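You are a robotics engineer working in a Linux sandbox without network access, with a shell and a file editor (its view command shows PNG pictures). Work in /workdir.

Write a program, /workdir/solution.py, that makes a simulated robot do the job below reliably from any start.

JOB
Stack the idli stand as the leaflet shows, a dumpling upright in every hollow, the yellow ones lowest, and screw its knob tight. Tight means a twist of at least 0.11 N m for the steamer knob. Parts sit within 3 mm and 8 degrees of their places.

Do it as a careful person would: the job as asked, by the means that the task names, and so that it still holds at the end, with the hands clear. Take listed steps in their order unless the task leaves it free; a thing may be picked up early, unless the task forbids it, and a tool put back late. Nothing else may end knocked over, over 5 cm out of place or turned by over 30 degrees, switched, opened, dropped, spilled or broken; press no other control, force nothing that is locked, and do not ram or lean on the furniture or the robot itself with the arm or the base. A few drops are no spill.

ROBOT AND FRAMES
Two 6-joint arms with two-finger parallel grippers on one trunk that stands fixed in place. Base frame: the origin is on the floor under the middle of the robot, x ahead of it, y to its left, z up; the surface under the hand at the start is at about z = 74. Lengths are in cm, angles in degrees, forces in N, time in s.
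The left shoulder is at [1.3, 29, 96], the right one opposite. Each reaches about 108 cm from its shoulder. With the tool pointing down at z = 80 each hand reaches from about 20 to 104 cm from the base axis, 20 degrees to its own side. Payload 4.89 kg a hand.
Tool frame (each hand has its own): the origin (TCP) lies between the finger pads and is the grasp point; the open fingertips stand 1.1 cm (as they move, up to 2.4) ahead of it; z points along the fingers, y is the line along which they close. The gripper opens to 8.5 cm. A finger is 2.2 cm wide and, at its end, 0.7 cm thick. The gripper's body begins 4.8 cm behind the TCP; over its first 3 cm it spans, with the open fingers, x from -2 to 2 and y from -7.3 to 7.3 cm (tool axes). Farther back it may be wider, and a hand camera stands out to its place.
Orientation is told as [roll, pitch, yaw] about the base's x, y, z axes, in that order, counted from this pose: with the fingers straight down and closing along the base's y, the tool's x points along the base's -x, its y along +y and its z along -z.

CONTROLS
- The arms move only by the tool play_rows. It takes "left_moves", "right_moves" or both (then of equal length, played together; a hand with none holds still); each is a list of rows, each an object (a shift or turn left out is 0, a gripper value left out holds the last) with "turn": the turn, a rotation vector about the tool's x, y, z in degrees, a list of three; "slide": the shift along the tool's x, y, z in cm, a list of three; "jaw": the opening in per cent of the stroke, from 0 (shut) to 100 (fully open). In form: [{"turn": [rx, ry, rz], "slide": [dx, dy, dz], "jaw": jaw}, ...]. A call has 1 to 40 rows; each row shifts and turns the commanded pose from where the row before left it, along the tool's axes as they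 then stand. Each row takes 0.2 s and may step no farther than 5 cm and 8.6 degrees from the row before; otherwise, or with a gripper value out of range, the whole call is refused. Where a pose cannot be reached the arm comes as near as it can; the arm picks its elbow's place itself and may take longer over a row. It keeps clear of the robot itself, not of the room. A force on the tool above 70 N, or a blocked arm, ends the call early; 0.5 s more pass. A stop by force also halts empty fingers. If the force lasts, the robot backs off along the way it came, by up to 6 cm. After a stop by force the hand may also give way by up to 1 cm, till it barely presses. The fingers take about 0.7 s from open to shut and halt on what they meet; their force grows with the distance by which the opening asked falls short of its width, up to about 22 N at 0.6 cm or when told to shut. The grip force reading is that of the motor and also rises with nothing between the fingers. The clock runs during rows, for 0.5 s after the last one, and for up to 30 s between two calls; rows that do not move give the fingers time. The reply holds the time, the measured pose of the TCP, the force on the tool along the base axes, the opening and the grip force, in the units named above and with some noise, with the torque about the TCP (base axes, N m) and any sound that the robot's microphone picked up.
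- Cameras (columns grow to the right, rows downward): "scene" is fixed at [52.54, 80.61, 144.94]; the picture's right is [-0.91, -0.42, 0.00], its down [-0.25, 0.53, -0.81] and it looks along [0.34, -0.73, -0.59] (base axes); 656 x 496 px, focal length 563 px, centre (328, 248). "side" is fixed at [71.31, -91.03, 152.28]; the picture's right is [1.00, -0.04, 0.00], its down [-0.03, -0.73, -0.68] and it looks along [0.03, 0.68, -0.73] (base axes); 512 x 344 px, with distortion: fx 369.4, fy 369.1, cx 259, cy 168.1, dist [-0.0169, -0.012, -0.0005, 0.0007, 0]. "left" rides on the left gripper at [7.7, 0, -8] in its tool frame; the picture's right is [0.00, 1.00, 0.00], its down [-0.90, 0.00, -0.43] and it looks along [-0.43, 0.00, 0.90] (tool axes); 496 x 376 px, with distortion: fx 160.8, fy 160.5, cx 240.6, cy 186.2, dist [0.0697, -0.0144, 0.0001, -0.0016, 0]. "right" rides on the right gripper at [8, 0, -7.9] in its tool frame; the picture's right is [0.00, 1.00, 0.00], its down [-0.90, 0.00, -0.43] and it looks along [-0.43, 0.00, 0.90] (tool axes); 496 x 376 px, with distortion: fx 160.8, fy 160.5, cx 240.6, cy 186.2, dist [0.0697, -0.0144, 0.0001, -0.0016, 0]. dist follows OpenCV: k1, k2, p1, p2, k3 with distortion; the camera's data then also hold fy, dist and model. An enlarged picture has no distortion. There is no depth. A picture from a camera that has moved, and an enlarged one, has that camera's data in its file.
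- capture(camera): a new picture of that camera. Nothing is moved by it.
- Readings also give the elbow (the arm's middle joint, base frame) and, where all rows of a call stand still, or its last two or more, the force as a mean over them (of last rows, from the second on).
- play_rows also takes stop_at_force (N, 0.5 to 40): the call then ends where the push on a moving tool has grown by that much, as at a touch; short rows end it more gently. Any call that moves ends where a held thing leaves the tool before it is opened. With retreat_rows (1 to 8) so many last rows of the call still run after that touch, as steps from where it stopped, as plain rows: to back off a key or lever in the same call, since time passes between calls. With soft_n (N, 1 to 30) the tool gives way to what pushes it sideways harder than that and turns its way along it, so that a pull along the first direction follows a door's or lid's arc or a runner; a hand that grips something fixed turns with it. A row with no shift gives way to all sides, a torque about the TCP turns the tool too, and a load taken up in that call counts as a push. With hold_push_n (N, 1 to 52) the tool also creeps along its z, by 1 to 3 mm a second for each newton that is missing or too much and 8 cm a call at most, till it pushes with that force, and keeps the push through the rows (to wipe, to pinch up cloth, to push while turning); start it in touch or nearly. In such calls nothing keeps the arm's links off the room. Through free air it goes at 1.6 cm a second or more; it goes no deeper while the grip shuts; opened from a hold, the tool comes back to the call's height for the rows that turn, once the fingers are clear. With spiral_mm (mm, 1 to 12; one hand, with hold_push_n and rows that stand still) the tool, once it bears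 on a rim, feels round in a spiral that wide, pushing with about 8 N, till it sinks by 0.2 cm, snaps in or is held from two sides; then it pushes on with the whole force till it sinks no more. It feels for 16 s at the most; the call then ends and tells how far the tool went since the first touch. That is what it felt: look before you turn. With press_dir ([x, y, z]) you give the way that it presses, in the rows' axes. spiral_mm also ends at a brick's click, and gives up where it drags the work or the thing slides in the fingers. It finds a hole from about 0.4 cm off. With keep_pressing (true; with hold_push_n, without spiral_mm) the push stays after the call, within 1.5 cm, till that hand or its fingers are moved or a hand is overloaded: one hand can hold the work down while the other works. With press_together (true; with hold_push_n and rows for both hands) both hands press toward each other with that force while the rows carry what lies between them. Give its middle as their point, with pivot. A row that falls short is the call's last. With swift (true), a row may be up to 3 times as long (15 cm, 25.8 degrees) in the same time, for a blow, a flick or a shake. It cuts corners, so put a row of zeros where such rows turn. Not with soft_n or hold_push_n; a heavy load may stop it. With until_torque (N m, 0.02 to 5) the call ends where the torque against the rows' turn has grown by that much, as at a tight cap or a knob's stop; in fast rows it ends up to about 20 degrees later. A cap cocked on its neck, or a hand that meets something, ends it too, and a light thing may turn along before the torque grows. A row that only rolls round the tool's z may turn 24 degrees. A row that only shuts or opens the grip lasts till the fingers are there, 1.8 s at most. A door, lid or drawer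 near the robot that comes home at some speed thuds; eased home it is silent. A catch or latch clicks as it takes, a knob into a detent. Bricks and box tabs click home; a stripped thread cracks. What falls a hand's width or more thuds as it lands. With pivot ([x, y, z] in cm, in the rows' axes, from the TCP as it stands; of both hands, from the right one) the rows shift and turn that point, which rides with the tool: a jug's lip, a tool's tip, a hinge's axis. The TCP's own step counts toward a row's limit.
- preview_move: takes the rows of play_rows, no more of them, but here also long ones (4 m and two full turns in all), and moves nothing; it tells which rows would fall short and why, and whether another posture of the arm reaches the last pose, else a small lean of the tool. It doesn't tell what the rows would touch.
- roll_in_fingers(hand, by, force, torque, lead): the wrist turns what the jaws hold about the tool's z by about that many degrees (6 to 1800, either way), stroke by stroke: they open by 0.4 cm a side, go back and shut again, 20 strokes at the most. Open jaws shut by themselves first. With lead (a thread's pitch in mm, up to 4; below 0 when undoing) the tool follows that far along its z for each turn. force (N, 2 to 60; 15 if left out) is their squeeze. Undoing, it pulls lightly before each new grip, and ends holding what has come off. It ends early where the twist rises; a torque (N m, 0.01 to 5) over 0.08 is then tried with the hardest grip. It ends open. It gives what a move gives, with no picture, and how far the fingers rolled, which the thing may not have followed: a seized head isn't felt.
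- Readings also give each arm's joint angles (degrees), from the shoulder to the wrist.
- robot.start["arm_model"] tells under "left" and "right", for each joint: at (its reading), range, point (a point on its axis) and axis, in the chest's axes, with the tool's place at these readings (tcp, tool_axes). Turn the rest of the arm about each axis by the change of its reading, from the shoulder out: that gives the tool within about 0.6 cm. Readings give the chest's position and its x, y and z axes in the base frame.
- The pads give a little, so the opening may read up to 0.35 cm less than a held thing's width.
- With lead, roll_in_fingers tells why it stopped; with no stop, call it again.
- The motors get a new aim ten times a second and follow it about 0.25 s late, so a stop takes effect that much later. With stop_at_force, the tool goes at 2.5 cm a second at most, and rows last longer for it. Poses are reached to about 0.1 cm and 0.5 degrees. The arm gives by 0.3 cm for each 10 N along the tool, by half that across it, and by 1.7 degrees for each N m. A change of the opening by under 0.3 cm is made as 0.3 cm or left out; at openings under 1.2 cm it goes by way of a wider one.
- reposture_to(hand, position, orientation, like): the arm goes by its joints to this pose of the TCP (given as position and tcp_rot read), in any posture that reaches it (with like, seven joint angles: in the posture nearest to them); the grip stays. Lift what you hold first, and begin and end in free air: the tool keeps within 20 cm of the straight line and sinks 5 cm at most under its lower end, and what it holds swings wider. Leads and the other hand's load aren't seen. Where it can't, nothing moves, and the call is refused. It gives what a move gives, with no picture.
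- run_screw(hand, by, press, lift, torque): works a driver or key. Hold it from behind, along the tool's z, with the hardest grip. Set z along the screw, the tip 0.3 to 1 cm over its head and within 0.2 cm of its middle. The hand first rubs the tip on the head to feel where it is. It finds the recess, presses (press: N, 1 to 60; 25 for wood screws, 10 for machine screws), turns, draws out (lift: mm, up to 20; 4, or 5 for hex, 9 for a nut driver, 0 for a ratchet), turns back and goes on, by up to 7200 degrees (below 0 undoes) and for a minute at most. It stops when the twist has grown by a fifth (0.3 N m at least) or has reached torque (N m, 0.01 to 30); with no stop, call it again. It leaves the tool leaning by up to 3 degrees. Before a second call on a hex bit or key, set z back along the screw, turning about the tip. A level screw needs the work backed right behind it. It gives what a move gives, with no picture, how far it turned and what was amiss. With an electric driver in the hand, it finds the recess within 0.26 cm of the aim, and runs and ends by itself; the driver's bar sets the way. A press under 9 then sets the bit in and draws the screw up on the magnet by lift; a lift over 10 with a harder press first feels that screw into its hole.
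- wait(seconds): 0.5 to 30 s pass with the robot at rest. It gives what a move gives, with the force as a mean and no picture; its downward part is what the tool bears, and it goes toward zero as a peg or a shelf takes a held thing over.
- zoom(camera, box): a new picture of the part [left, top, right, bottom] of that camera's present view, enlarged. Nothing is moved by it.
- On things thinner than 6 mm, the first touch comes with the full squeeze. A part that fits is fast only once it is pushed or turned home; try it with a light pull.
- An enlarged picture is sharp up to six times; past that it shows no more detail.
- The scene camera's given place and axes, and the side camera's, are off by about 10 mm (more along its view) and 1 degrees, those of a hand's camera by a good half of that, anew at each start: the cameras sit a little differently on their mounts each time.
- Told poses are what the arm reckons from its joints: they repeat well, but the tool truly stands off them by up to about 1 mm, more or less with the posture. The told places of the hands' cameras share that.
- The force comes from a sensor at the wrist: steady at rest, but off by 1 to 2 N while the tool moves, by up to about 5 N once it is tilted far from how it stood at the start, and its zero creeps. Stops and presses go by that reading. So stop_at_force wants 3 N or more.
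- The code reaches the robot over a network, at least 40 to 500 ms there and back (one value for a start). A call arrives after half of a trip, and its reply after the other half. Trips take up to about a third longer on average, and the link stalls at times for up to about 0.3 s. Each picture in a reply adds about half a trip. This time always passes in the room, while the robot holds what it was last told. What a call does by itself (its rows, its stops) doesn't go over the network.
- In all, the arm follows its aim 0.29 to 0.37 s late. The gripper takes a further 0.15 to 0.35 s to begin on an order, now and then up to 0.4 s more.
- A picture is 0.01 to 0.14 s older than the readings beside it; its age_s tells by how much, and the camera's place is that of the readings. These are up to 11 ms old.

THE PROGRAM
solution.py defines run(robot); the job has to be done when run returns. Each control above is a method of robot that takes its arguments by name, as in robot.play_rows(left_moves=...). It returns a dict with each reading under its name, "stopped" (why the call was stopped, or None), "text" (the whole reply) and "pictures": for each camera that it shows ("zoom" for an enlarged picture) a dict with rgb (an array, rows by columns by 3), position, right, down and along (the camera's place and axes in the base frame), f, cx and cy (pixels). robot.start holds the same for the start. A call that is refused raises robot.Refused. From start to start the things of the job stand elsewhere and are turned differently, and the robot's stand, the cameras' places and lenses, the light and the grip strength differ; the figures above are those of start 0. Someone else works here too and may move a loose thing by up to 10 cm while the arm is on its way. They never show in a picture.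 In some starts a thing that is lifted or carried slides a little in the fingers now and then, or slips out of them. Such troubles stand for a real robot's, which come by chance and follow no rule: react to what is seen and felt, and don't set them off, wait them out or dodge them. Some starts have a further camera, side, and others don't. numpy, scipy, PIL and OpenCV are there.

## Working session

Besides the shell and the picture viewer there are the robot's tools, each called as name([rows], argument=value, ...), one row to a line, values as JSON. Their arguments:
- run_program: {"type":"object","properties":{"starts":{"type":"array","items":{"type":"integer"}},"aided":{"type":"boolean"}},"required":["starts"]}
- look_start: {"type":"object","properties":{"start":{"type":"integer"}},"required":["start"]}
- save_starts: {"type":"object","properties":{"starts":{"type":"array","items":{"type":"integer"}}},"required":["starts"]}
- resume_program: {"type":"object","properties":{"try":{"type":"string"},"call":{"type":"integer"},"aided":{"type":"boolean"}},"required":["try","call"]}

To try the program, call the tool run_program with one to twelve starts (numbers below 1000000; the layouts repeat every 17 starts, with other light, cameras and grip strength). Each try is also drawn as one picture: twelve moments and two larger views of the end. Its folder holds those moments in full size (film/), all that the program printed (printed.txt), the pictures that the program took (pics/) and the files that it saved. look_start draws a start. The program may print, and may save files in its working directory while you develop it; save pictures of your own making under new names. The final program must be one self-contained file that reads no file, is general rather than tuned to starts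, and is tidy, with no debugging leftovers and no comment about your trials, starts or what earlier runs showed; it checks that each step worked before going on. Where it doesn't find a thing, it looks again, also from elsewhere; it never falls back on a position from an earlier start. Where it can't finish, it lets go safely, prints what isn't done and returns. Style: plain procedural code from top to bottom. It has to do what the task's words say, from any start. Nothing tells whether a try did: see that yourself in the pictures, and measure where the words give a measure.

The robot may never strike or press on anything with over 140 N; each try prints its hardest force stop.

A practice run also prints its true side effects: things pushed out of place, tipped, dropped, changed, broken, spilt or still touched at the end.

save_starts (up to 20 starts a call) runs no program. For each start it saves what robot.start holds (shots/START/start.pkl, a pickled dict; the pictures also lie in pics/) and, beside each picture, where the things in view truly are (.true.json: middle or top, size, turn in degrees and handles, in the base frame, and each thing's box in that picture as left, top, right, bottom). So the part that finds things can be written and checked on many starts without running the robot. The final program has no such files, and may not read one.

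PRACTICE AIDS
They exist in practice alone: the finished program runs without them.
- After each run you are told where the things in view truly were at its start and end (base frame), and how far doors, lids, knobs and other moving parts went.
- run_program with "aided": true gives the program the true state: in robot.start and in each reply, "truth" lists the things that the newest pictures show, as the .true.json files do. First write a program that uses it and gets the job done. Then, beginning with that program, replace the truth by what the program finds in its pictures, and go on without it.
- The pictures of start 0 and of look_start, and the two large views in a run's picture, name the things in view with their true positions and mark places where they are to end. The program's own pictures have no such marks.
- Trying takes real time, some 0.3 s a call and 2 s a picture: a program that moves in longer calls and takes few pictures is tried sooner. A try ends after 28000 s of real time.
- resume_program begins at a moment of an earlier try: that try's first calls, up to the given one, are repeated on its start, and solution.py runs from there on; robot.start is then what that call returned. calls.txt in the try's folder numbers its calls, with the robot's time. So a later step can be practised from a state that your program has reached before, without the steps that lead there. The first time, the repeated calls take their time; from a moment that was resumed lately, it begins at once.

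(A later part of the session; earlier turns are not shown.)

```bash
cd /workdir; cat src/50_survey.py src/60_shapes.py
```

```text
# ---------------------------------------------------------------- finding the things

def hues(rgb):
    """Masks of the table's red, the board's green, the yellow dough and all that has no colour."""
    smooth = cv2.GaussianBlur(rgb, (0, 0), 0.8) + 2
    red, warm = np.log(smooth[..., 0] / smooth[..., 1]), np.log(smooth[..., 1] / smooth[..., 2])
    return {"red": (red > 0.2) & (warm < 0.55 * red), "green": red < -0.14,
            "yellow": (warm > 0.5) & (red > -0.05) & (red < 0.42), "grey": (red > -0.12) & (red < 0.15) & (warm < 0.26)}


def chart(views, height):
    """The table at a height, put together from the views that look most steeply down: colours, seen cells, places."""
    grid = np.stack(np.meshgrid(np.arange(40, 130, CELL), np.arange(-90, 75, CELL), [S["table"] + height]), -1)[:, :, 0]
    rgb, nearest = np.zeros(grid.shape, np.float32), np.full(grid.shape[:2], np.inf)
    for view in views:
        pixels = project(view, grid)
        away = np.linalg.norm(grid - view["camera"][:3, 3], axis=-1)
        better = usable(view, pixels) & (away < nearest)
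        rgb[better], nearest[better] = sample(view["rgb"], pixels)[better], away[better]
    return rgb, np.isfinite(nearest), grid


def charted(mask, points):
    """What a chart's mask holds at places."""
    cells = (np.asarray(points)[..., 1::-1] - [-90, 40]) / CELL
    return ndimage.map_coordinates(mask.astype(np.uint8), np.moveaxis(cells, -1, 0), order=0) > 0


def hull_of(mask):
    """The convex hull of a mask's broad parts."""
    broad = cv2.morphologyEx(mask.astype(np.uint8), cv2.MORPH_OPEN, disc(2.5 / CELL))
    hull = np.zeros_like(broad)
    if broad.any():
        cv2.fillConvexPoly(hull, cv2.convexHull(cv2.findNonZero(broad)), 1)
    return hull > 0


def filled(mask, largest):
    """A mask with its holes filled, up to so many cells in size."""
    labels, _ = ndimage.label(~mask)
    return mask | (np.bincount(labels.ravel()) <= largest)[labels]


def discs_in(mask, cell, smallest):
    """The largest discs that fit into a mask without much overlap, as (row, column, radius)."""
    room = cv2.distanceTransform(np.pad(mask, 1).astype(np.uint8), cv2.DIST_L2, 0)[1:-1, 1:-1] * cell
    peaks = np.argwhere((room >= smallest) & (room == cv2.dilate(room, disc(0.6 * smallest / cell))))
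    discs = []
    for row, column in sorted(peaks, key=lambda peak: -room[tuple(peak)]):
        if all(np.hypot(row - r, column - c) * cell > radius + 0.3 * room[row, column] for r, c, radius in discs):
            discs.append((row, column, room[row, column]))
    return discs


def find_furniture(views):
    """Notes how far the table reaches and where the leaflet stands."""
    rgb, seen, grid = chart(views, 0.0)
    hue = hues(rgb)
    S["top"] = hull_of(hue["red"] & seen)
    rest = filled(hue["grey"] & seen, 12 / CELL ** 2) & S["top"]
    for thing in large_things(views):
        rest &= np.linalg.norm(grid[..., :2] - thing["at"][:2], axis=-1) > outline_of(thing)[0][2] + 1.2
    labels, count = ndimage.label(cv2.morphologyEx(rest.astype(np.uint8), cv2.MORPH_OPEN, disc(2.5 / CELL)))
    if count:
        card = grid[labels == 1 + np.bincount(labels.ravel())[1:].argmax()]
        edge = card[card[:, 0] < card[:, 0].min() + 5]
        S["leaflet"] = (edge[:, 0].min(), edge[:, 1].min(), edge[:, 1].max())


def large_things(views):
    """The plates and the foot that views show whole."""
    rgb, seen, grid = chart(views, 1.2)
    steel = filled(hues(rgb)["grey"] & seen, 12 / CELL ** 2)
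    things = []
    for row, column, radius in discs_in(steel, CELL, 5.5):
        place = grid[row, column]
        ring = place + (radius + 1.3) * np.array([heading(a) for a in range(0, 360, 5)])
        bare = charted(hues(rgb)["red"] | hues(rgb)["green"], ring).mean()
        if bare > 0.45 and charted(seen, ring).mean() > 0.9 and radius < 10.5:
            things.append({"kind": "plate" if radius > 7.8 else "foot", "at": place})
    return things


def small_things(view):
    """The dumplings, spacers and knob that a view shows whole."""
    middle = onto_plane(view, np.array(view["free"].shape[::-1]) / 2, at_height((0, 0), 1.7))
    rgb, valid, grid = flatten(view, frame(middle), 34, 0.1)
    grid, hue, eye = grid + middle, hues(rgb), view["camera"][:3, 3]
    behind = eye + (grid - eye) * (eye[2] - S["table"]) / (eye[2] - middle[2])
    light = cv2.GaussianBlur(rgb[..., 1], (0, 0), 0.8)
    if not (hue["red"] & valid).any():
        return []
    light /= np.median(rgb[hue["red"] & valid][:, 0])
    grey = filled(hue["grey"] & valid, 120) & charted(S["top"], behind)
    things = []
    for colour, mask in (("yellow", filled(hue["yellow"] & valid, 120)), ("grey", grey)):
        for row, column, radius in discs_in(mask, 0.1, 0.55 if colour == "grey" else 1.1):
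            if radius > 2.3 or not 30 < min(row, column) <= max(row, column) < len(grid) - 31:
                continue
            near = np.s_[row - 30:row + 31, column - 30:column + 31]
            out = np.linalg.norm(grid[near] - grid[row, column], axis=-1)
            ring = (out > radius + 0.5) & (out < radius + 1.0)
            if not valid[near][out < radius + 1.0].all() or mask[near][ring].mean() > 0.35:
                continue
            shade = np.median(light[near][out < 0.9 * radius])
            bore = light[near][out < 0.45].min() / np.median(light[near][(out > 0.5) & (out < 0.85)])
            kind = ("round" if colour == "yellow" else "spacer" if radius < 1.4 and bore < 0.5
                    else "knob" if shade < 1.05 and 0.9 < radius < 1.6 else "pointed" if radius > 1.3 else "stray")
            if not behind_stand(eye, grid[row, column], 0.5):
                things.append({"kind": kind, "at": grid[row, column]})
    return things


def behind_stand(eye, point, margin):
    """Whether the stand, as it is stacked by now, comes within a margin of the line of sight to a point."""
    if "foot" not in S:
        return False
    line = np.linspace(point, eye, 80)
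    out, height = np.hypot(*(line - S["foot"]["at"])[:, :2].T) - margin, line[:, 2] - S["table"]
    plates = S["tiers"][-1]["deck"] + RIM_HEIGHT if S["tiers"] else 0.0
    return bool((((out < SPACER_RADIUS) & (height < ROD_HEIGHT + 2)) | ((out < PLATE_RADIUS) & (height < plates))).any())


def note_board(views):
    rgb, seen, grid = chart(views, BOARD_HEIGHT)
    S["green"] = np.where(seen, hues(rgb)["green"] & S["top"], S.get("green", False))
    cells = grid[hull_of(cv2.morphologyEx(S["green"].astype(np.uint8), cv2.MORPH_CLOSE, disc(2 / CELL)))]
    if len(cells):
        middle, size, turn = cv2.minAreaRect(cells[:, :2].astype(np.float32))
        S["board"] = (frame(at_height(middle, BOARD_HEIGHT), turn * UP), np.array(size) / 2 + 0.9)


def note_things(found, gone):
    """Takes found things into the list. Listed things that were not found again are dropped where gone says so."""
    kept = []
    for thing in found:
        twins = [old for old in S["things"] if old["kind"] == thing["kind"] and span(old["at"], thing["at"]) < 2.6]
        if not twins:
            S["things"].append(thing)
        twin = min(twins, key=lambda old: span(old["at"], thing["at"]), default=thing)
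        if not any(twin is other for other in kept):
            twin["at"] = thing["at"]
            kept.append(twin)
    S["things"] = [old for old in S["things"]
                   if old["kind"] == "foot" or any(old is other for other in kept) or not gone(old)]


def loose_plates(views):
    return [thing for thing in large_things(views)
            if thing["kind"] == "plate" and not (S["tiers"] and span(thing["at"], S["foot"]["at"]) < 8)]


def survey_views(shift=(0, 0)):
    """Pictures of the whole table, from above everything that stands on it."""
    views = []
    for hand, spots in (("left", ((70, 14), (70, 40), (98, 40), (98, 14))),
                        ("right", ((70, -12), (70, -36), (70, -60), (98, -60), (98, -36), (98, -12)))):
        for x, y in np.add(spots, shift):
            eye = at_height((x - (20 if x < 84 else 8), y), LEAFLET_HEIGHT + 14)
            views.append(go_and_see(hand, at_height((x, y), 2), eye, 19, pitches=(0, 20, 40)))
    return [view for view in views if view is not None]


def take_stock(views):
    """Lists the things anew from pictures of the whole table."""
    find_furniture(views)
    note_board(views)
    found = [(span(view["camera"][:3, 3], thing["at"]), thing) for view in views for thing in small_things(view)]
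    note_things(loose_plates(views) + [thing for _, thing in sorted(found, key=lambda pair: pair[0])], lambda old: True)


def scan(hand, place, radius=16):
    """Looks at the table round a place from above, and brings the list of things up to date there."""
    place = at_height(place, 1.7)
    lean = heading(bearing(place - S["foot"]["at"])) * (10 if S["tiers"] and span(place, S["foot"]["at"]) < 16 else 0)
    view = go_and_see(hand, place, at_height(place + lean - [4, 0, 0], 2.2 * radius + 2), radius, pitches=(20, 0, 40))
    if view is None:
        raise Failed("the %s hand cannot look at %s" % (hand, np.round(place)))
    note_board([view])
    note_things(loose_plates([view]) + small_things(view),
                lambda old: span(old["at"], place) < (radius - 12 if old["kind"] == "plate" else radius - 4))
    return view


def get_bearings():
    """Surveys the table, calibrates both hand cameras on a plate and lists the things."""
    done = set()
    for shift in ((0, 0), (-5, 8), (4, -8)):
        views = survey_views(shift)
        for hand in set(HANDS) - done:
            S["white"][hand] = white_of(np.vstack([view["raw"] for view in views if view["hand"] == hand]))
        views = [corrected(view) for view in views]
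        find_furniture(views)
        plates = sorted(loose_plates(views), key=lambda plate: np.linalg.norm(plate["at"][:2]))
        for hand in HANDS:
            if hand not in done and plates and calibrate(hand, at_height(plates[0]["at"], DECK_HEIGHT)):
                done.add(hand)
        views = [corrected(view) for view in views]
        feet = [thing for thing in large_things(views) if thing["kind"] == "foot"]
        if len(done) == 2 and feet:
            S["table"] = np.mean(S["decks"]) - DECK_HEIGHT
            S["foot"] = feet[0]
            S["things"] = [S["foot"]]
            take_stock(views)
            return
    raise Failed("the foot or the plates were not found")


# ---------------------------------------------------------------- measuring the small things

def facing(view, point):
    """A pose at a point whose x-y plane faces the camera."""
    along = unit(point - view["camera"][:3, 3])
    right = unit(np.cross(view["camera"][:3, 1], along))
    pose = frame(point)
    pose[:3, :3] = np.column_stack([right, np.cross(along, right), along])
    return pose


def spokes(view, pose, length):
    """Points on spokes round a pose's middle, their pixels, and how sharply the colour changes along them."""
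    points = apply(pose, np.array([heading(a) for a in range(0, 360, 5)])[:, None] * np.arange(0, length, 0.01)[:, None])
    pixels = project(view, points)
    colour = ndimage.gaussian_filter1d(sample(view["rgb"], pixels), 3.0, axis=1)
    return points, pixels, np.gradient(colour, axis=1) / np.sqrt(colour + 10)


def outline(view, point, kind):
    """Lines of sight that graze a dumpling or the knob near a point."""
    pose, hue = facing(view, point), hues(view["rgb"])
    own, other = (hue["yellow"], hue["grey"]) if kind == "round" else (hue["grey"], hue["yellow"])
    own = filled(own, 400).astype(np.float32)
    for _ in range(2):
        points, pixels, change = spokes(view, pose, 3.4)
        inside, valid = sample(own, pixels) > 0.5, usable(view, pixels)
        clear = valid & ~inside & (sample(other.astype(np.float32), pixels) < 0.5)
        sharp = np.linalg.norm(change - 0.75 * change.mean(-1, keepdims=True), axis=-1)
        edges = [points[i, end - 18 + sharp[i, end - 18:end + 8].argmax()] for i, end in enumerate(inside.argmin(1))
                 if 25 < end < 310 and clear[i, end + 10:end + 30].all() and valid[i, end - 25:end].all()]
        if len(edges) < 12:
            return np.zeros((0, 3))
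        if len(edges) > 45:
            pose[:3, 3] = np.mean(edges, axis=0)
    return unit(np.array(edges) - view["camera"][:3, 3])


def depth_in(kind, across, up):
    """How far points lie outside a turned shape; they are given by their distance from its axis and their height."""
    nearest = np.inf
    for profile in PROFILES[kind]:
        corners = np.array(profile)
        normals = unit(np.diff(corners, axis=0)[:, ::-1] * [1, -1])
        beyond = across[..., None] * normals[:, 0] + up[..., None] * normals[:, 1] - (corners[1:] * normals).sum(1)
        nearest = np.minimum(nearest, beyond.max(-1))
    return nearest


def grazing(kind, middle, axis, eyes, ways):
    """By how much lines of sight miss grazing a shape."""
    closest = eyes - middle - ((eyes - middle) * ways).sum(1, keepdims=True) * ways
    points = closest[:, None] + np.linspace(-1.9, 1.9, 20)[:, None] * ways[:, None]
    up = points @ axis
    return depth_in(kind, np.sqrt(np.maximum((points ** 2).sum(-1) - up ** 2, 0)), up + WAIST[kind]).min(1)


def meeting(eyes, ways):
    """The point nearest to some lines."""
    across = np.eye(3) - ways[:, :, None] * ways[:, None]
    return np.linalg.lstsq(across.sum(0), np.einsum("nij,nj->i", across, eyes), rcond=None)[0]


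def fit_shape(kind, views, guesses, axes):
    """Fits a shape to its outlines, starting from each of some axes: the misfit, the axis, and its middle in each view."""
    ways = [outline(view, guess, kind) for view, guess in zip(views, guesses)]
    if min(len(way) for way in ways) < 20:
        return None
    owner = np.concatenate([np.full(len(way), i) for i, way in enumerate(ways)])
    eyes, ways = np.array([view["camera"][:3, 3] for view in views])[owner], np.vstack(ways)
    planes = np.array([facing(view, guess) for view, guess in zip(views, guesses)])

    def middles(q):
        return planes[:, :3, 3] + np.einsum("nij,nj->ni", planes[:, :3, :2], q[3:].reshape(-1, 2))

    def errors(q):
        return np.append(grazing(kind, middles(q)[owner], unit(q[:3]), eyes, ways), np.linalg.norm(q[:3]) - 1)

    fits, shifts = [], np.zeros(2 * len(views))
    for axis in axes:
        q = np.append(axis, shifts)
        for loss, scale in (("soft_l1", 0.06), ("cauchy", 0.03)):
            fit = least_squares(errors, q, loss=loss, f_scale=scale, max_nfev=10, xtol=1e-4)
            q = fit.x
        shifts = q[3:]
        fits.append((np.sqrt(2 * fit.cost / len(ways)), unit(q[:3]), middles(q)))
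    S["dbg"] = fits
    return min(fits, key=lambda fit: fit[0])


def edge_field(view, pose, radius, cell):
    """The edges on a pose's x-y plane, and the cells' places. An edge is a complex number with twice its direction."""
    rgb, valid, grid = flatten(view, pose, radius, cell)
    light = cv2.GaussianBlur(np.sqrt(rgb + 5), (0, 0), 1.2)
    slope = (cv2.Sobel(light, cv2.CV_32F, 1, 0) + 1j * cv2.Sobel(light, cv2.CV_32F, 0, 1)) / 8
    return (slope ** 2).mean(-1) / ((np.abs(slope) ** 2).mean(-1) + 0.05 ** 2) * cv2.erode(valid.astype(np.uint8), disc(2)), grid


def match_edges(view, pose, pattern, reach, cell):
    """Finds a square pattern of edges on a pose's x-y plane within reach of its middle: its place, and a score up to 1."""
    edges, grid = edge_field(view, pose, (len(pattern) // 2 + 1 + np.ceil(reach / cell)) * cell, cell)
    score = sum(cv2.filter2D(part(edges).astype(np.float32), -1, part(pattern / np.abs(pattern).sum()).astype(np.float32))
                for part in (np.real, np.imag))
    score[np.linalg.norm(grid, axis=-1) > reach] = -1
    top = np.maximum(score - score.max() + 0.07 * abs(score.max()) + 1e-6, 0)
    top *= np.linalg.norm(grid - grid.reshape(-1, 3)[score.argmax()], axis=-1) < 4 * cell
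    return apply(pose, (grid * top[..., None]).sum((0, 1)) / top.sum()), float(score.max())


def pleats(view, tip, reach):
    """Finds where the pleats of a pointed dumpling meet, within reach of a guess: that place, and a score."""
    ticks = np.arange(-1.08, 1.1, 0.04)
    places = ticks + 1j * ticks[:, None]
    band = (np.abs(places) > 0.3) * (np.abs(places) < 1.1) / np.maximum(np.abs(places), 0.3)
    return match_edges(view, facing(view, tip), -band * np.exp(2j * np.angle(places)), reach, 0.04)


def rings(view, pose, radii, reach, cell):
    """Finds concentric circles on a pose's x-y plane within reach of its middle: their middle, and a score."""
    ticks = np.arange(-int(max(radii) / cell + 3), int(max(radii) / cell + 3) + 1)
    places = ticks + 1j * ticks[:, None]
    band = sum(np.exp(-(np.abs(places) - radius / cell) ** 2 / 2) / radius for radius in radii)
    return match_edges(view, pose, band * np.exp(2j * np.angle(places)), reach, cell)


def silhouette(view, shape, middle, axis, reach, cell=0.04):
    """Finds the outline of a thing whose axis is known, within reach of a guess: its middle, and a score."""
    plane, half = facing(view, middle), int(3.8 / cell)
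    first = unit(np.cross(axis, [0.3, 0.9, 0.1]))
    around = np.array([heading(a)[:2] for a in range(0, 360, 10)]) @ [first, np.cross(axis, first)]
    shade = np.zeros((2 * half + 1,) * 2, np.uint8)
    for profile in PROFILES[shape]:
        points = middle + np.vstack([radius * around + (up - WAIST[shape]) * axis for radius, up in profile])
        flat = apply(np.linalg.inv(plane), onto_plane(view, project(view, points), middle, plane[:3, 2]))[:, :2]
        cv2.fillConvexPoly(shade, cv2.convexHull((16 * (flat / cell + half)).astype(np.int32)), 255, cv2.LINE_AA, 4)
    down, right = np.gradient(cv2.GaussianBlur(cv2.erode(shade, np.ones((2, 2))) / 2 + cv2.erode(shade, np.ones((2, 2)), anchor=(0, 0)) / 2, (0, 0), 1.0))
    slope = right + 1j * down
    return match_edges(view, plane, np.abs(slope) * np.exp(2j * np.angle(slope)), reach, cell)
```

```bash
cd /workdir; cat src/70_handling.py
```

```text
# ---------------------------------------------------------------- picking up and putting down

def hands_for(place):
    return sorted(HANDS, key=lambda hand: span(S["shoulder"][hand], place) + (8 if hand == "left" else 0))


def room_for(hand, pose, opening, skip, lift=6.0):
    """The clearance at a pose and on the way down to it; below zero if the arm does not reach that far."""
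    if not (reachable(hand, pose) and reachable(hand, shifted(pose, lift * UP))):
        return -9.0
    room = clearance(hand, pose, opening, skip)
    if room > 0:
        way = glide(hand, drawn_in(hand, raised(pose)), shifted(pose, lift * UP)) + [shifted(pose, lift / 2 * UP)]
        room = min([room] + [clearance(hand, step, opening, skip) for step in way])
    return room


def best_pose(hand, poses, opening, skip, enough=1.0, least=0.25):
    """Of some poses, one with room round it that stretches the arm and turns the wrist little. Or None."""
    def effort(pose):
        stretch, twist, _, _ = posture(hand, pose)
        return abs(twist - posture(hand, S["aim"][hand])[1]) + 12 * max(0, stretch - 74) + 2 * max(0, abs(twist) - 145)

    best, most = None, least
    for pose in sorted((pose for pose in poses if reachable(hand, pose)), key=effort):
        room = room_for(hand, pose, opening, skip)
        if room >= enough:
            return pose
        if room > most + 0.1 * (best is not None):
            best, most = pose, room
    return best


def all_round(place, pitch, point):
    return [tool_pose(place, 0, pitch, yaw, point) for yaw in range(0, 360, 10)]


def drop_from_list(thing):
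    S["things"] = [other for other in S["things"] if other is not thing]


def listed(*kinds):
    return [thing for thing in S["things"] if thing["kind"] in kinds]


def find(kind, suits=lambda thing: True):
    """A loose thing of a kind, just seen from above, and the hand that saw it. Those nearest the stand come first."""
    for shift in ((0, 0), (-6, 9), (5, -9), None):
        for _ in range(6):
            things = [thing for thing in listed(kind) if suits(thing)]
            if not things:
                break
            thing = min(things, key=lambda thing: span(thing["at"], S["foot"]["at"]) + 200 * thing.get("misses", 0))
            hand = hands_for(thing["at"])[0]
            scan(hand, thing["at"], 22 if kind == "plate" else 16)
            if any(thing is other for other in S["things"]):
                thing["misses"] = thing.get("misses", 0) + 1
                return thing, hand
        if shift is not None:
            take_stock(survey_views(shift))
    raise Failed("no %s was found" % kind)


def free_spots(hand, margin):
    """Bare places on the table, the handiest for a hand first."""
    spots = np.array([at_height((x, y), 0.5) for x in range(50, 110, 2) for y in range(-70, 60, 2)])
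    inner = np.all([charted(S["top"], spots + (margin + 2) * heading(a)) for a in range(0, 360, 45)], axis=0)
    room = np.minimum(gaps(spots), board_gap(spots) + 1.0)
    room = np.minimum(room, np.linalg.norm((spots - S.get("home", S["foot"]["at"]))[:, :2], axis=1) - PLATE_RADIUS - 3)
    reach, way = (np.linalg.norm((spots - place)[:, :2], axis=1) for place in (S["shoulder"][hand], S["aim"][hand][:3, 3]))
    cost = np.abs(reach - 70) + 0.5 * way - 3 * np.minimum(room, margin + 4)
    return [at_height(spots[i], 0) for i in np.argsort(cost) if inner[i] and room[i] > margin]


def lift(hand, height, step=2.5):
    move(hand, [shifted(S["aim"][hand], height * UP)], step)


def touch_free(hand, pose, force=6.0):
    """A short, slow move on which nothing should be touched."""
    if follow(hand, [pose], 1.0, stop_at_force=force):
        raise Failed("the %s hand met something: %s" % (hand, S["reply"]["stopped"]))
    follow(hand, [pose])


def tilt_of(axis):
    return np.degrees(np.arccos(np.clip(axis[2], -1, 1)))


def depth_below(shape, axis):
    """How far a thing's lowest point lies below its middle."""
    across, up = np.vstack(PROFILES[shape]).T
    return (across * np.hypot(axis[0], axis[1]) - (up - WAIST[shape]) * axis[2]).max()


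def side_views(hand, thing, count, rise):
    """Pictures of a thing from different sides, where little else is in the way or behind it."""
    middle, home = thing["at"], bearing(S["shoulder"][hand] - thing["at"])

    def murk(way):
        line = middle + np.linspace(-7, 25, 33)[:, None] * (heading(way) + rise * UP)
        line[:, 2] = np.maximum(line[:, 2], S["table"] + 0.5)
        return max(0, 2.5 - gaps(line, thing).min()) + 2 * (not charted(S["top"], line[:1])[0]) + abs(wrap(way - home)) / 300

    views, taken = [], []
    for steeper, way in itertools.product((0, 0.3, 0.7), sorted(range(0, 360, 15), key=murk)):
        if len(views) < count and all(50 < abs(wrap(way - other)) < 140 for other in taken):
            eye = middle + 29 * unit(heading(way) + (rise + steeper) * UP)
            pose = viewpoint(hand, middle, eye, 3, pitches=(-40, -30, -15, 0, 15), yaws=way + np.arange(160, 201, 20))
            if pose is not None and span((pose @ mount_of(hand))[:3, 3], eye) < 4:
                travel(hand, pose, opening=STROKE)
                views.append(look(hand, middle, 3.4))
                taken.append(way)
    if not views:
        raise Failed("a thing cannot be seen from the side")
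    return views


def top_view(hand, thing):
    out = heading(bearing(thing["at"] - S["foot"]["at"])) * (6 if span(thing["at"], S["foot"]["at"]) < 15 else 0)
    view = go_and_see(hand, thing["at"], at_height(thing["at"] + out, 26), 3.4)
    if view is None:
        raise Failed("a thing cannot be seen from above")
    return view


def spacer_top(view, top, reach):
    """The middle of a standing spacer's top near a guess, and a score up to 1."""
    return rings(view, frame(top), [BORE_RADIUS, SPACER_RADIUS - 0.02], reach, 0.02)


def resting_poses(kind):
    """The shapes that a kind of thing has, each with the ways its axis may point as it rests on a level surface."""
    shapes = SPACER_HEIGHT if kind == "spacer" else [kind]
    return [(shape, np.cos(np.radians(tilt)) * UP + np.sin(np.radians(tilt)) * heading(way))
            for shape in shapes for tilt in RESTING[shape]
            for way in (range(0, 180 if kind == "spacer" else 360, 10) if tilt % 180 else [0])]


def best_rest(views, guess, poses, bases):
    """Which of some resting poses, on which base, fits a view from above and others best: score, shape, axis, middle."""
    above, choices = views[0], []
    for shape, axis in poses:
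        centre = guess + (WAIST[shape] - np.vstack(PROFILES[shape])[:, 1].max() / 2) * axis * [1, 1, 0]
        start = onto_plane(above, project(above, centre), (bases[0] + depth_below(shape, axis)) * UP)
        choices.append((*silhouette(above, shape, start, axis, 1.7, 0.06)[::-1], shape, axis))
    choices.sort(key=lambda choice: -choice[0] - 0.3 * (abs(choice[3][2]) > 0.99))
    fits = []
    for (_, middle, shape, axis), base in itertools.product(choices[:6], bases):
        height = (base + depth_below(shape, axis)) * UP
        middle, score = silhouette(above, shape, onto_plane(above, project(above, middle), height), axis, 0.3)
        middle = onto_plane(above, project(above, middle), height)
        fits.append((np.mean([score] + [silhouette(view, shape, middle, axis, 0.3)[1] for view in views[1:]]), shape, axis, middle))
    trace(above, "rests", guess, sorted([(round(float(f[0]), 2), f[1], round(tilt_of(f[2])), round(f[3][2] - 74, 1)) for f in fits])[::-1][:3])
    for view in views[1:]: save_quiet(view, "rests", guess)
    return max(fits, key=lambda fit: fit[0])


def dumpling_pose(views, kind, guess):
    """The axis and the middle of a dumpling, from its outlines in a view from above and others."""
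    axes = [UP, -UP] + [unit(heading(way) + rise * UP) for way in range(0, 360, 90) for rise in (0.6, -0.6)]
    fit = fit_shape(kind, views, [guess] * len(views), axes)
    for view in views: save_quiet(view, "exam " + kind, guess)
    if fit is None or fit[0] > 0.06:
        raise Failed("a dumpling is not where it was seen")
    _, axis, middles = fit
    eyes = np.array([view["camera"][:3, 3] for view in views])
    middle = meeting(eyes, unit(middles - eyes))
    trace(None, "fit", kind, "%.3f" % fit[0], tilt_of(axis), middle, middle[2] - S["table"] - depth_below(kind, axis), sorted({(round(f[0], 3), round(tilt_of(f[1]))) for f in S["dbg"] if f[1] @ axis < 0.9})[:1])
    if tilt_of(axis) > 8:
        return axis, middle
    base = BOARD_HEIGHT if middle[2] - S["table"] - WAIST[kind] > BOARD_HEIGHT / 2 else 0.0
    return UP, onto_plane(views[0], project(views[0], middles[0]), at_height(middle, base + WAIST[kind]))


def examine(hand, thing):
    """Notes a small thing's shape, its middle and the way its axis points."""
    kind, views = thing["kind"], [top_view(hand, thing)]
    if kind in DUMPLINGS:
        views += side_views(hand, thing, 2, 0.38 if kind == "round" else 0.6)
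        axis, middle = dumpling_pose(views, kind, thing["at"])
        thing.update(shape=kind, axis=axis, at=middle)
        return
    views += side_views(hand, thing, 1, 0.8)
    score, shape, axis, middle = best_rest(views, thing["at"], resting_poses(kind), S["table"] + np.array([0, BOARD_HEIGHT]))
    if score < 0.45:
        raise Failed("a %s is not where it was seen" % kind)
    thing.update(shape=shape, axis=axis, at=middle)


def sight(hand, shape, middle, axis):
    """The middle of a thing that the hand is about to grip, as its camera sees it from there."""
    view = look(hand, middle, 3.4)
    seen, score = silhouette(view, shape, middle, axis, 0.9)
    if abs(unit(seen - view["camera"][:3, 3])[2]) > 0.7:
        seen = onto_plane(view, project(view, seen), middle)
    trace(view, "sight", shape, seen - middle, score)
    if score < 0.35:
        raise Failed("a thing is no longer where it was seen")
    return seen


def squeeze(hand, shape):
    """Shuts the fingers on a thing. A dumpling is only just held, a trifle more firmly each time a step is tried again."""
    for opening in SOFT_GRIP - 0.02 * min(2, S["attempt"]) + np.array([0.33, 0]) if shape in DUMPLINGS else [0.0]:
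        set_jaw(hand, opening)
    trace(None, "squeeze", opening_of(hand), reading(hand, "grasp_force"))


def dumpling_in_hand(hand):
    """Whether the camera shows a dumpling between the fingers. Notes where it lies there, and how it looks."""
    held, tool = S["held"][hand], pose_of(hand)
    middle, axis = apply(tool, held["point"]), tool[:3, :3] @ held["axis"]
    view = look(hand, middle, 3.4)
    if "edges" in held and held["shape"] == "pointed":
        seen, score = match_edges(view, facing(view, middle), held["edges"], 0.9, 0.04)
        least = 0.17
    else:
        seen, score = silhouette(view, held["shape"], middle, axis, 0.9)
        least = max(0.25, silhouette(view, held["shape"], held["from"], axis, 0.5)[1] * (span(middle, held["from"]) < 4))
    trace(view, "held dumpling", middle, (seen - middle) @ tool[:3, :3], score, least, opening_of(hand))
    if score < least:
        return False
    edges, grid = edge_field(view, facing(view, seen), 2.0, 0.04)
    held.update(point=apply(np.linalg.inv(tool), seen), edges=edges * (np.linalg.norm(grid, axis=-1) < 1.95))
    return True


def holds(hand):
    """Whether a hand still has what it took."""
    shape = S["held"][hand]["shape"]
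    if shape in DUMPLINGS:
        return dumpling_in_hand(hand)
    least, most = (0.15, 1.0) if shape == "plate" else np.add(WIDTH[shape], (-0.5, 0.4))
    return least < opening_of(hand) < most and reading(hand, "grasp_force") > 1.0


def check_grip(hand):
    if not holds(hand):
        raise Failed("the %s hand does not hold its part" % hand)


def grasp(hand, thing):
    """Shuts the fingers, which stand round a small thing, and notes how they hold it."""
    shape, tool = thing["shape"], pose_of(hand)
    _, pitch, yaw = angles_of(hand, tool)
    point, axis = apply(np.linalg.inv(tool), thing["at"]) * [1, 0, 1], tool[:3, :3].T @ thing["axis"]
    S["held"][hand] = {"shape": shape, "kind": thing["kind"], "point": point, "axis": axis, "from": thing["at"],
                       "pitch": pitch - np.degrees(np.arctan2(thing["axis"] @ heading(yaw), thing["axis"][2]))}
    sideways = unit(np.cross(axis, (0, 1, 0)))
    S["load"][hand] = point + np.array([radius * np.array(way) + (up - WAIST[shape]) * axis for radius, up in np.vstack(PROFILES[shape])
                                        for way in ((0, 1, 0), (0, -1, 0), sideways, -sideways)])
    drop_from_list(thing)
    squeeze(hand, shape)


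def take(hand, thing, pose):
    """Picks up an examined thing at a pose of the tool."""
    travel(hand, shifted(pose, 3.5 * UP), opening=WIDTH[thing["shape"]] + 1.7)
    seen = sight(hand, thing["shape"], thing["at"], thing["axis"])
    pose, thing["at"] = shifted(pose, seen - thing["at"]), seen
    move(hand, [shifted(pose, 2.5 * UP)])
    touch_free(hand, pose)
    grasp(hand, thing)
    out = heading(bearing(seen - S["foot"]["at"])) * np.clip(12.5 - span(seen, S["foot"]["at"]), 0, 1.5) * bool(S["tiers"])
    move(hand, [shifted(pose, out + 0.7 * UP), shifted(pose, out + 3.0 * UP)], 1.5)
    check_grip(hand)


def carry(hand, goal, step=2.0):
    """Brings a held thing to a pose, no higher over the things on the way than it has to go."""
    def clear(pose):
        load = apply(pose, S["load"][hand])
        below = min(gaps(load).min(), board_gap(load).min(), load[:, 2].min() - S["table"] - 1.0)
        return min(below, clearance(hand, pose, opening_of(hand))) > 1.0

    start, needs = S["aim"][hand], []
    poses = [start] + glide(hand, start, goal, 2.0)
    for pose in poses:
        heights = np.arange(min(start[2, 3], goal[2, 3]), S["table"] + TRAVEL_HEIGHT + 1)
        needs.append(next((z for z in heights if clear(drawn_in(hand, shifted(pose, (z - pose[2, 3]) * UP)))), heights[-1]))
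    needs[0], needs[-1] = start[2, 3], min(needs[-1], goal[2, 3])
    way = [drawn_in(hand, shifted(pose, (z - pose[2, 3]) * UP)) for pose, z in zip(poses, ndimage.maximum_filter1d(needs, 3))]
    trace(None, "carry", (np.array(needs) - S["table"]).round().astype(int))
    move(hand, way + [goal], step + 0.3)


def let_go(hand, opening, back):
    """Opens the fingers and draws them back by a shift."""
    set_jaw(hand, opening)
    S["held"].pop(hand, None)
    S["load"][hand] = np.zeros((0, 3))
    move(hand, [shifted(S["aim"][hand], back)], 1.5)


def put_down(hand, spots):
    """Sets a held small thing down on one of some bare places, as upright as the wrist allows."""
    held = S["held"][hand]
    shape, opening = held["shape"], WIDTH[held["shape"]] + 1.2
    for pitch in sorted(np.append(PITCHES, np.clip(held["pitch"], PITCHES[0], PITCHES[-1])), key=lambda p: abs(p - held["pitch"])):
        axis = tool_pose((0, 0, 0), 0, pitch, 0)[:3, :3] @ held["axis"]
        for spot in spots[:24:3]:
            middle = spot + (depth_below(shape, axis) + 0.15) * UP
            pose = best_pose(hand, all_round(middle, pitch, held["point"]), opening, None, enough=0.5)
            if pose is not None:
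                carry(hand, shifted(pose, 2 * UP))
                follow(hand, [pose], 0.5, stop_at_force=3.5)
                let_go(hand, opening, 5 * UP)
                S["things"].append({"kind": held["kind"], "at": at_height(spot, 1.7)})
                trace(look(hand, middle, 4), "put down", pitch, tilt_of(axis), spot)
                return S["things"][-1]
    raise Failed("there is no room to put a thing down")


def any_grip(thing):
    """A hand and a pose to take a thing, from which the wrist can turn it as nearly upright as may be."""
    shape, axis, choices = thing["shape"], thing["axis"], []
    for yaw, pitch in itertools.product(range(0, 360, 10), PITCHES):
        side = abs(axis @ heading(yaw + 90))
        last = pitch - np.degrees(np.arctan2(axis @ heading(yaw), axis[2]))
        if side < 0.2:
            beyond = max(0, last - PITCHES[-1], PITCHES[0] - last)
            point = np.array(GRIP_POINT[shape]) * [0, 0, 1]
            choices.append((beyond + 50 * side + (abs(pitch - 25) + abs(last - 25)) / 20, tool_pose(thing["at"], 0, pitch, yaw, point)))
    for _, pose in sorted(choices, key=lambda choice: choice[0]):
        for hand in hands_for(thing["at"]):
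            if room_for(hand, pose, WIDTH[shape] + 1.7, thing) > 0.4:
                return hand, pose
    raise Failed("there is no room to grip a %s" % thing["kind"])


def rehouse(thing):
    """Moves an examined thing to a bare and handy place, and stands it up as far as one turn of the wrist goes."""
    hand, pose = any_grip(thing)
    take(hand, thing, pose)
    return put_down(hand, free_spots(hand, 5.0) or free_spots(hand, 3.0))


def fetch(kind, shape, pitches, goal, skip):
    """Picks up a thing standing upright, with a hand that can bring it to a goal. Returns that hand."""
    for _ in range(8):
        thing, hand = find(kind, lambda thing: thing.get("shape", shape) == shape)
        examine(hand, thing)
        if thing["shape"] != shape:
            thing["misses"] = 0
            continue
        for hand, pitch in itertools.product(hands_for(thing["at"]), pitches) if tilt_of(thing["axis"]) < 7 else ():
            pose = best_pose(hand, all_round(thing["at"], pitch, GRIP_POINT[shape]), WIDTH[shape] + 1.7, thing)
            ends = all_round(goal + WAIST[shape] * UP, pitch, GRIP_POINT[shape])
            if pose is not None and best_pose(hand, ends, WIDTH[shape] + 0.7, skip, least=-0.5) is not None:
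                take(hand, thing, pose)
                return hand
        rehouse(thing)["misses"] = -1
    raise Failed("no %s %s could be picked up" % (shape, kind))
```

```bash
cd /workdir; cat src/75_stand.py src/95_main.py
```

```text
# ---------------------------------------------------------------- the stand

def see_stand(hand):
    """Whether a hand's camera sees the stand where it was known to be. Notes where it is."""
    radius, height = (PLATE_RADIUS, S["tiers"][-1]["deck"] + RIM_HEIGHT) if S["tiers"] else (FOOT_RADIUS, 0.2)
    rim = at_height(S["foot"]["at"], height)
    for reach, cell in ((1.5, 0.06), (12.0, 0.1)):
        view = look(hand, rim, radius + reach)
        place, score = rings(view, frame(rim), [radius], reach, cell)
        trace(view, "stand", place - rim, score)
        if score > 0.4:
            S["foot"]["at"] = place
            return span(place, rim) < 1.5
    return False


def see_tip(hand):
    """The rod's tip as a hand's camera sees it from where it is."""
    tip = at_height(S["foot"]["at"], ROD_HEIGHT)
    view = look(hand, tip, 1.0)
    place, score = rings(view, frame(tip), [TIP_RADIUS, ROD_RADIUS], 0.3, 0.0125)
    trace(view, "tip", place - tip, score)
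    return place if score > 0.3 else tip


def over_stand(hand, height=ROD_HEIGHT + 22, other_poses=()):
    """Takes a hand's camera over the rod, clear of the other arm at some poses, and notes where the stand is."""
    for _ in range(3):
        foot = S["foot"]["at"]
        away = heading(bearing(foot - other_poses[0][:3, 3])) if other_poses else np.zeros(3)
        for off in (3, 5, 7, 9, 12):
            pose = viewpoint(hand, at_height(foot, ROD_HEIGHT - 4), at_height(foot + off * away, height), 6, other_poses=other_poses)
            if pose is not None:
                break
        else:
            raise Failed("the %s hand cannot look down on the stand" % hand)
        trace(None, "over", off)
        travel(hand, pose, opening=STROKE, beside=bool(other_poses))
        if see_stand(hand):
            return
    raise Failed("the stand was not found")


def handy(place, margin=0.3):
    """Whether a hand reaches the knob, and both reach the plates, on a stand at a place."""
    knob = min(posture(hand, tool_pose(at_height(place, ROD_HEIGHT + 5), 0, 0, 0))[0] for hand in HANDS)
    rims = [at_height(place + PLATE_RADIUS * heading(bearing(S["shoulder"][hand] - place)), ROD_HEIGHT + 5) for hand in HANDS]
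    return max([knob] + [posture(hand, tool_pose(rim, 0, 0, 0))[0] + 1 for hand, rim in zip(HANDS, rims)]) < FULL_REACH - margin


def crowding(place):
    """The loose things that would be in the way of a stand at a place."""
    reach = {"plate": 2 * PLATE_RADIUS + 0.3, "spacer": PLATE_RADIUS + 1.3}
    return [thing for thing in S["things"]
            if thing is not S["foot"] and span(thing["at"], place) < reach.get(thing["kind"], PLATE_RADIUS + 1.8)]


def home_for_foot():
    """The place nearest to the foot where the stand is in reach and has room."""
    foot, choices = S["foot"]["at"], []
    for shift in itertools.product(np.arange(-20.0, 8), np.arange(-16.0, 17), [0.0]):
        place = at_height(foot + shift, 0.2)
        rim = place + (FOOT_RADIUS + 0.5) * np.array([heading(a) for a in range(0, 360, 15)])
        if handy(place, 1.3) and board_gap(rim).min() > -0.5 and charted(S["top"], rim).all() and leaflet_gap(rim).min() > 3:
            near = {thing["kind"] + str(id(thing)) for a in (0, 90, 180, 270) for thing in crowding(place + 0.7 * heading(a))}
            choices.append((span(place, foot) + sum(60 if name.startswith("plate") else 6 for name in near), place))
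    if not choices:
        raise Failed("there is no place in reach for the stand")
    return min(choices, key=lambda choice: choice[0])[1]


def move_foot(place):
    """Takes the bare foot by its rod and carries it low over the table to a place."""
    hand, point = hands_for(S["foot"]["at"])[0], (0, 0, 1.5)
    over_stand(hand)
    grip = at_height(see_tip(hand), 10)
    shift = at_height(place, 10) - grip
    pose = best_pose(hand, [pose for pose in all_round(grip, LEAN, point) if reachable(hand, shifted(pose, shift))], 3.0, S["foot"])
    if pose is None:
        raise Failed("there is no room to grip the rod")
    travel(hand, raised(pose), opening=3.0)
    if not see_stand(hand) or span(S["foot"]["at"], grip) > 0.6:
        raise Failed("the foot has moved")
    touch_free(hand, pose)
    set_jaw(hand, 0.0)
    try:
        move(hand, [shifted(pose, 0.5 * UP), shifted(pose, shift + 0.5 * UP)], 0.6)
        follow(hand, [shifted(pose, shift)], 0.25, stop_at_force=5.0)
    finally:
        S["foot"]["at"] = apply(pose_of(hand), point)
        let_go(hand, 3.0, 8 * UP)


def settle_stand():
    """Sees to it that the stand is in reach of both hands and that nothing stands where the plates go."""
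    for _ in range(8):
        over_stand(hands_for(S["foot"]["at"])[0])
        place = S["foot"]["at"] if handy(S["foot"]["at"]) else home_for_foot()
        near = [thing for thing in crowding(place) if thing["kind"] != "plate"]
        trace(None, "settle", S["foot"]["at"], place, [(t["kind"], t["at"]) for t in near])
        S["home"] = place
        if near:
            hand = hands_for(near[0]["at"])[0]
            scan(hand, near[0]["at"])
            if any(near[0] is thing for thing in crowding(place)):
                examine(hand, near[0])
                rehouse(near[0])
        elif handy(S["foot"]["at"]):
            return
        else:
            move_foot(place)
    raise Failed("no room could be made for the stand")


# ---------------------------------------------------------------- spacers

def thread_spacer(shape):
    """Threads a spacer on the rod and lets it down on the stack."""
    height, above = SPACER_HEIGHT[shape], SPACER_HEIGHT[shape] - WAIST[shape]
    low = max(S["stack"] + WAIST[shape] + 0.3, ROD_HEIGHT - 9.3)
    hand = fetch("spacer", shape, (LEAN, 50), at_height(S["foot"]["at"], low - WAIST[shape]), "rod")
    held = S["held"][hand]
    for _ in range(3):
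        end = best_pose(hand, all_round(at_height(S["foot"]["at"], low), held["pitch"], held["point"]), 3.0, "rod", least=-0.5)
        if end is None:
            raise Failed("there is no room to put the spacer on the rod")
        hover = shifted(end, (ROD_HEIGHT + WAIST[shape] + 1.5 - low) * UP)
        carry(hand, shifted(hover, 2.6 * heading(bearing(-hover[:3, 2]))))
        check_grip(hand)
        if see_stand(hand):
            break
    else:
        raise Failed("the stand was not found")
    tip, top = see_tip(hand), apply(pose_of(hand), held["point"]) + above * UP
    view = look(hand, top, 1.6)
    found = [spacer_top(view, onto_plane(view, project(view, top), top - sunk * UP), 0.5) for sunk in np.arange(0, 1.3, 0.3)]
    trace(view, "spacer held", np.array([f[1] for f in found]), found[0][0] - top)
    top, score = max(found, key=lambda pair: pair[1])
    check_grip(hand)
    if score < 0.3:
        raise Failed("the spacer is not seen in the hand")
    hover = shifted(S["aim"][hand], tip - top + (height + 0.5) * UP)
    move(hand, [shifted(hover, 0.7 * UP), hover], 1.5)
    save_quiet(look(hand, tip, 1.5), "hover")
    if follow(hand, [shifted(hover, -1.7 * UP)], 0.3, stop_at_force=4.0):
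        note(hand, S["robot"].play_rows(**{hand + "_moves": [{}, {}]}, hold_push_n=6, spiral_mm=4,
                                        press_dir=(-S["aim"][hand][2, :3]).tolist()))
        trace(None, "spiral", S["reply"]["text"][:300])
        if pose_of(hand)[2, 3] > hover[2, 3] - 1.0:
            raise Failed("the spacer did not go on the rod")
    follow(hand, [shifted(S["aim"][hand], (end[2, 3] - S["aim"][hand][2, 3]) * UP)], 1.0, stop_at_force=6.0)
    let_go(hand, 3.0, -3.5 * S["aim"][hand][:3, 2])


def spacer_is_on(shape):
    """Whether a spacer lies on the stack, seen at a slant. Notes the stack's new height."""
    hand = hands_for(S["foot"]["at"])[0]
    over_stand(hand)
    top, middle = (at_height(S["foot"]["at"], S["stack"] + height) for height in (SPACER_HEIGHT[shape], WAIST[shape]))
    eye = at_height(top + 16 * heading(bearing(S["shoulder"][hand] - top)), ROD_HEIGHT + 20)
    view = go_and_see(hand, top, eye, 3.5, pitches=(0, 20, -15))
    if view is None:
        raise Failed("the stand cannot be seen from the side")
    scores = rings(view, frame(top), [SPACER_RADIUS - 0.02], 0.3, 0.02)[1], silhouette(view, shape, middle, UP, 0.3)[1]
    trace(view, "spacer on", scores)
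    if np.mean(scores) < 0.3:
        return False
    S["stack"] += SPACER_HEIGHT[shape]
    return True


# ---------------------------------------------------------------- the job

def empty_hands():
    """Puts down on the table what the hands hold."""
    for hand in HANDS:
        note(hand, S["robot"].wait(seconds=0.5))
    for hand, held in list(S["held"].items()):
        if held["shape"] not in DUMPLINGS and not holds(hand):
            trace(look(hand, pose_of(hand)[:3, 3], 30), "lost")
            let_go(hand, opening_of(hand) + 1.0, 3 * UP)
            continue
        park(other_hand(hand))
        if held["shape"] == "plate":
            put_plate_back(hand)
        else:
            put_down(hand, free_spots(hand, 5.0) or free_spots(hand, 3.0))


def see_to(name, step, check, *arguments):
    """Does a step and checks it. If it did not work, looks the table over and goes at it again. True once it is done."""
    for S["attempt"] in range(6):
        try:
            if S["attempt"]:
                empty_hands()
                if "foot" in S:
                    take_stock(survey_views())
                    trace(None, "stock", [(t["kind"][:2], t["at"][:2].round().astype(int).tolist()) for t in S["things"]])
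                if check is not None and check(*arguments):
                    return True
            step(*arguments)
            if check is None or check(*arguments):
                return True
            raise Failed("it is not as it should be")
        except (Failed, S["robot"].Refused) as trouble:
            print("%s: %s" % (name, trouble))
            trace(None, "FAILED", name, trouble)
    return False


def leaflet_steps():
    """The steps of the job in their order, each with its name, its check and what both are told."""
    steps = [("finding the parts", get_bearings, None), ("room for the stand", settle_stand, None),
             ("spacer 1", thread_spacer, spacer_is_on, "short"), ("room for the plates", settle_stand, None)]
    for tier, kind in enumerate(("round", "pointed", "pointed"), 1):
        steps.append(("plate %d" % tier, thread_plate, plate_is_on))
        for count, index in enumerate((0, 2, 1, 3), 1):
            steps.append(("dumpling %d of plate %d" % (count, tier), set_dumpling, dumpling_is_in, kind, index))
        steps.append(("spacer %d" % (tier + 1), thread_spacer, spacer_is_on, "long" if tier < 3 else "short"))
    return steps + [("knob", start_knob, knob_is_on), ("tightening", tighten_knob, knob_is_tight)]


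def run(robot):
    set_up(robot)
    steps = leaflet_steps()
    while steps and see_to(*steps[0]):
        steps.pop(0)
    try:
        empty_hands()
        for hand in HANDS:
            park(hand)
    except (Failed, robot.Refused) as trouble:
        print("clearing the hands: %s" % trouble)
    if steps:
        print("Not done: " + ", ".join(step[0] for step in steps))
```

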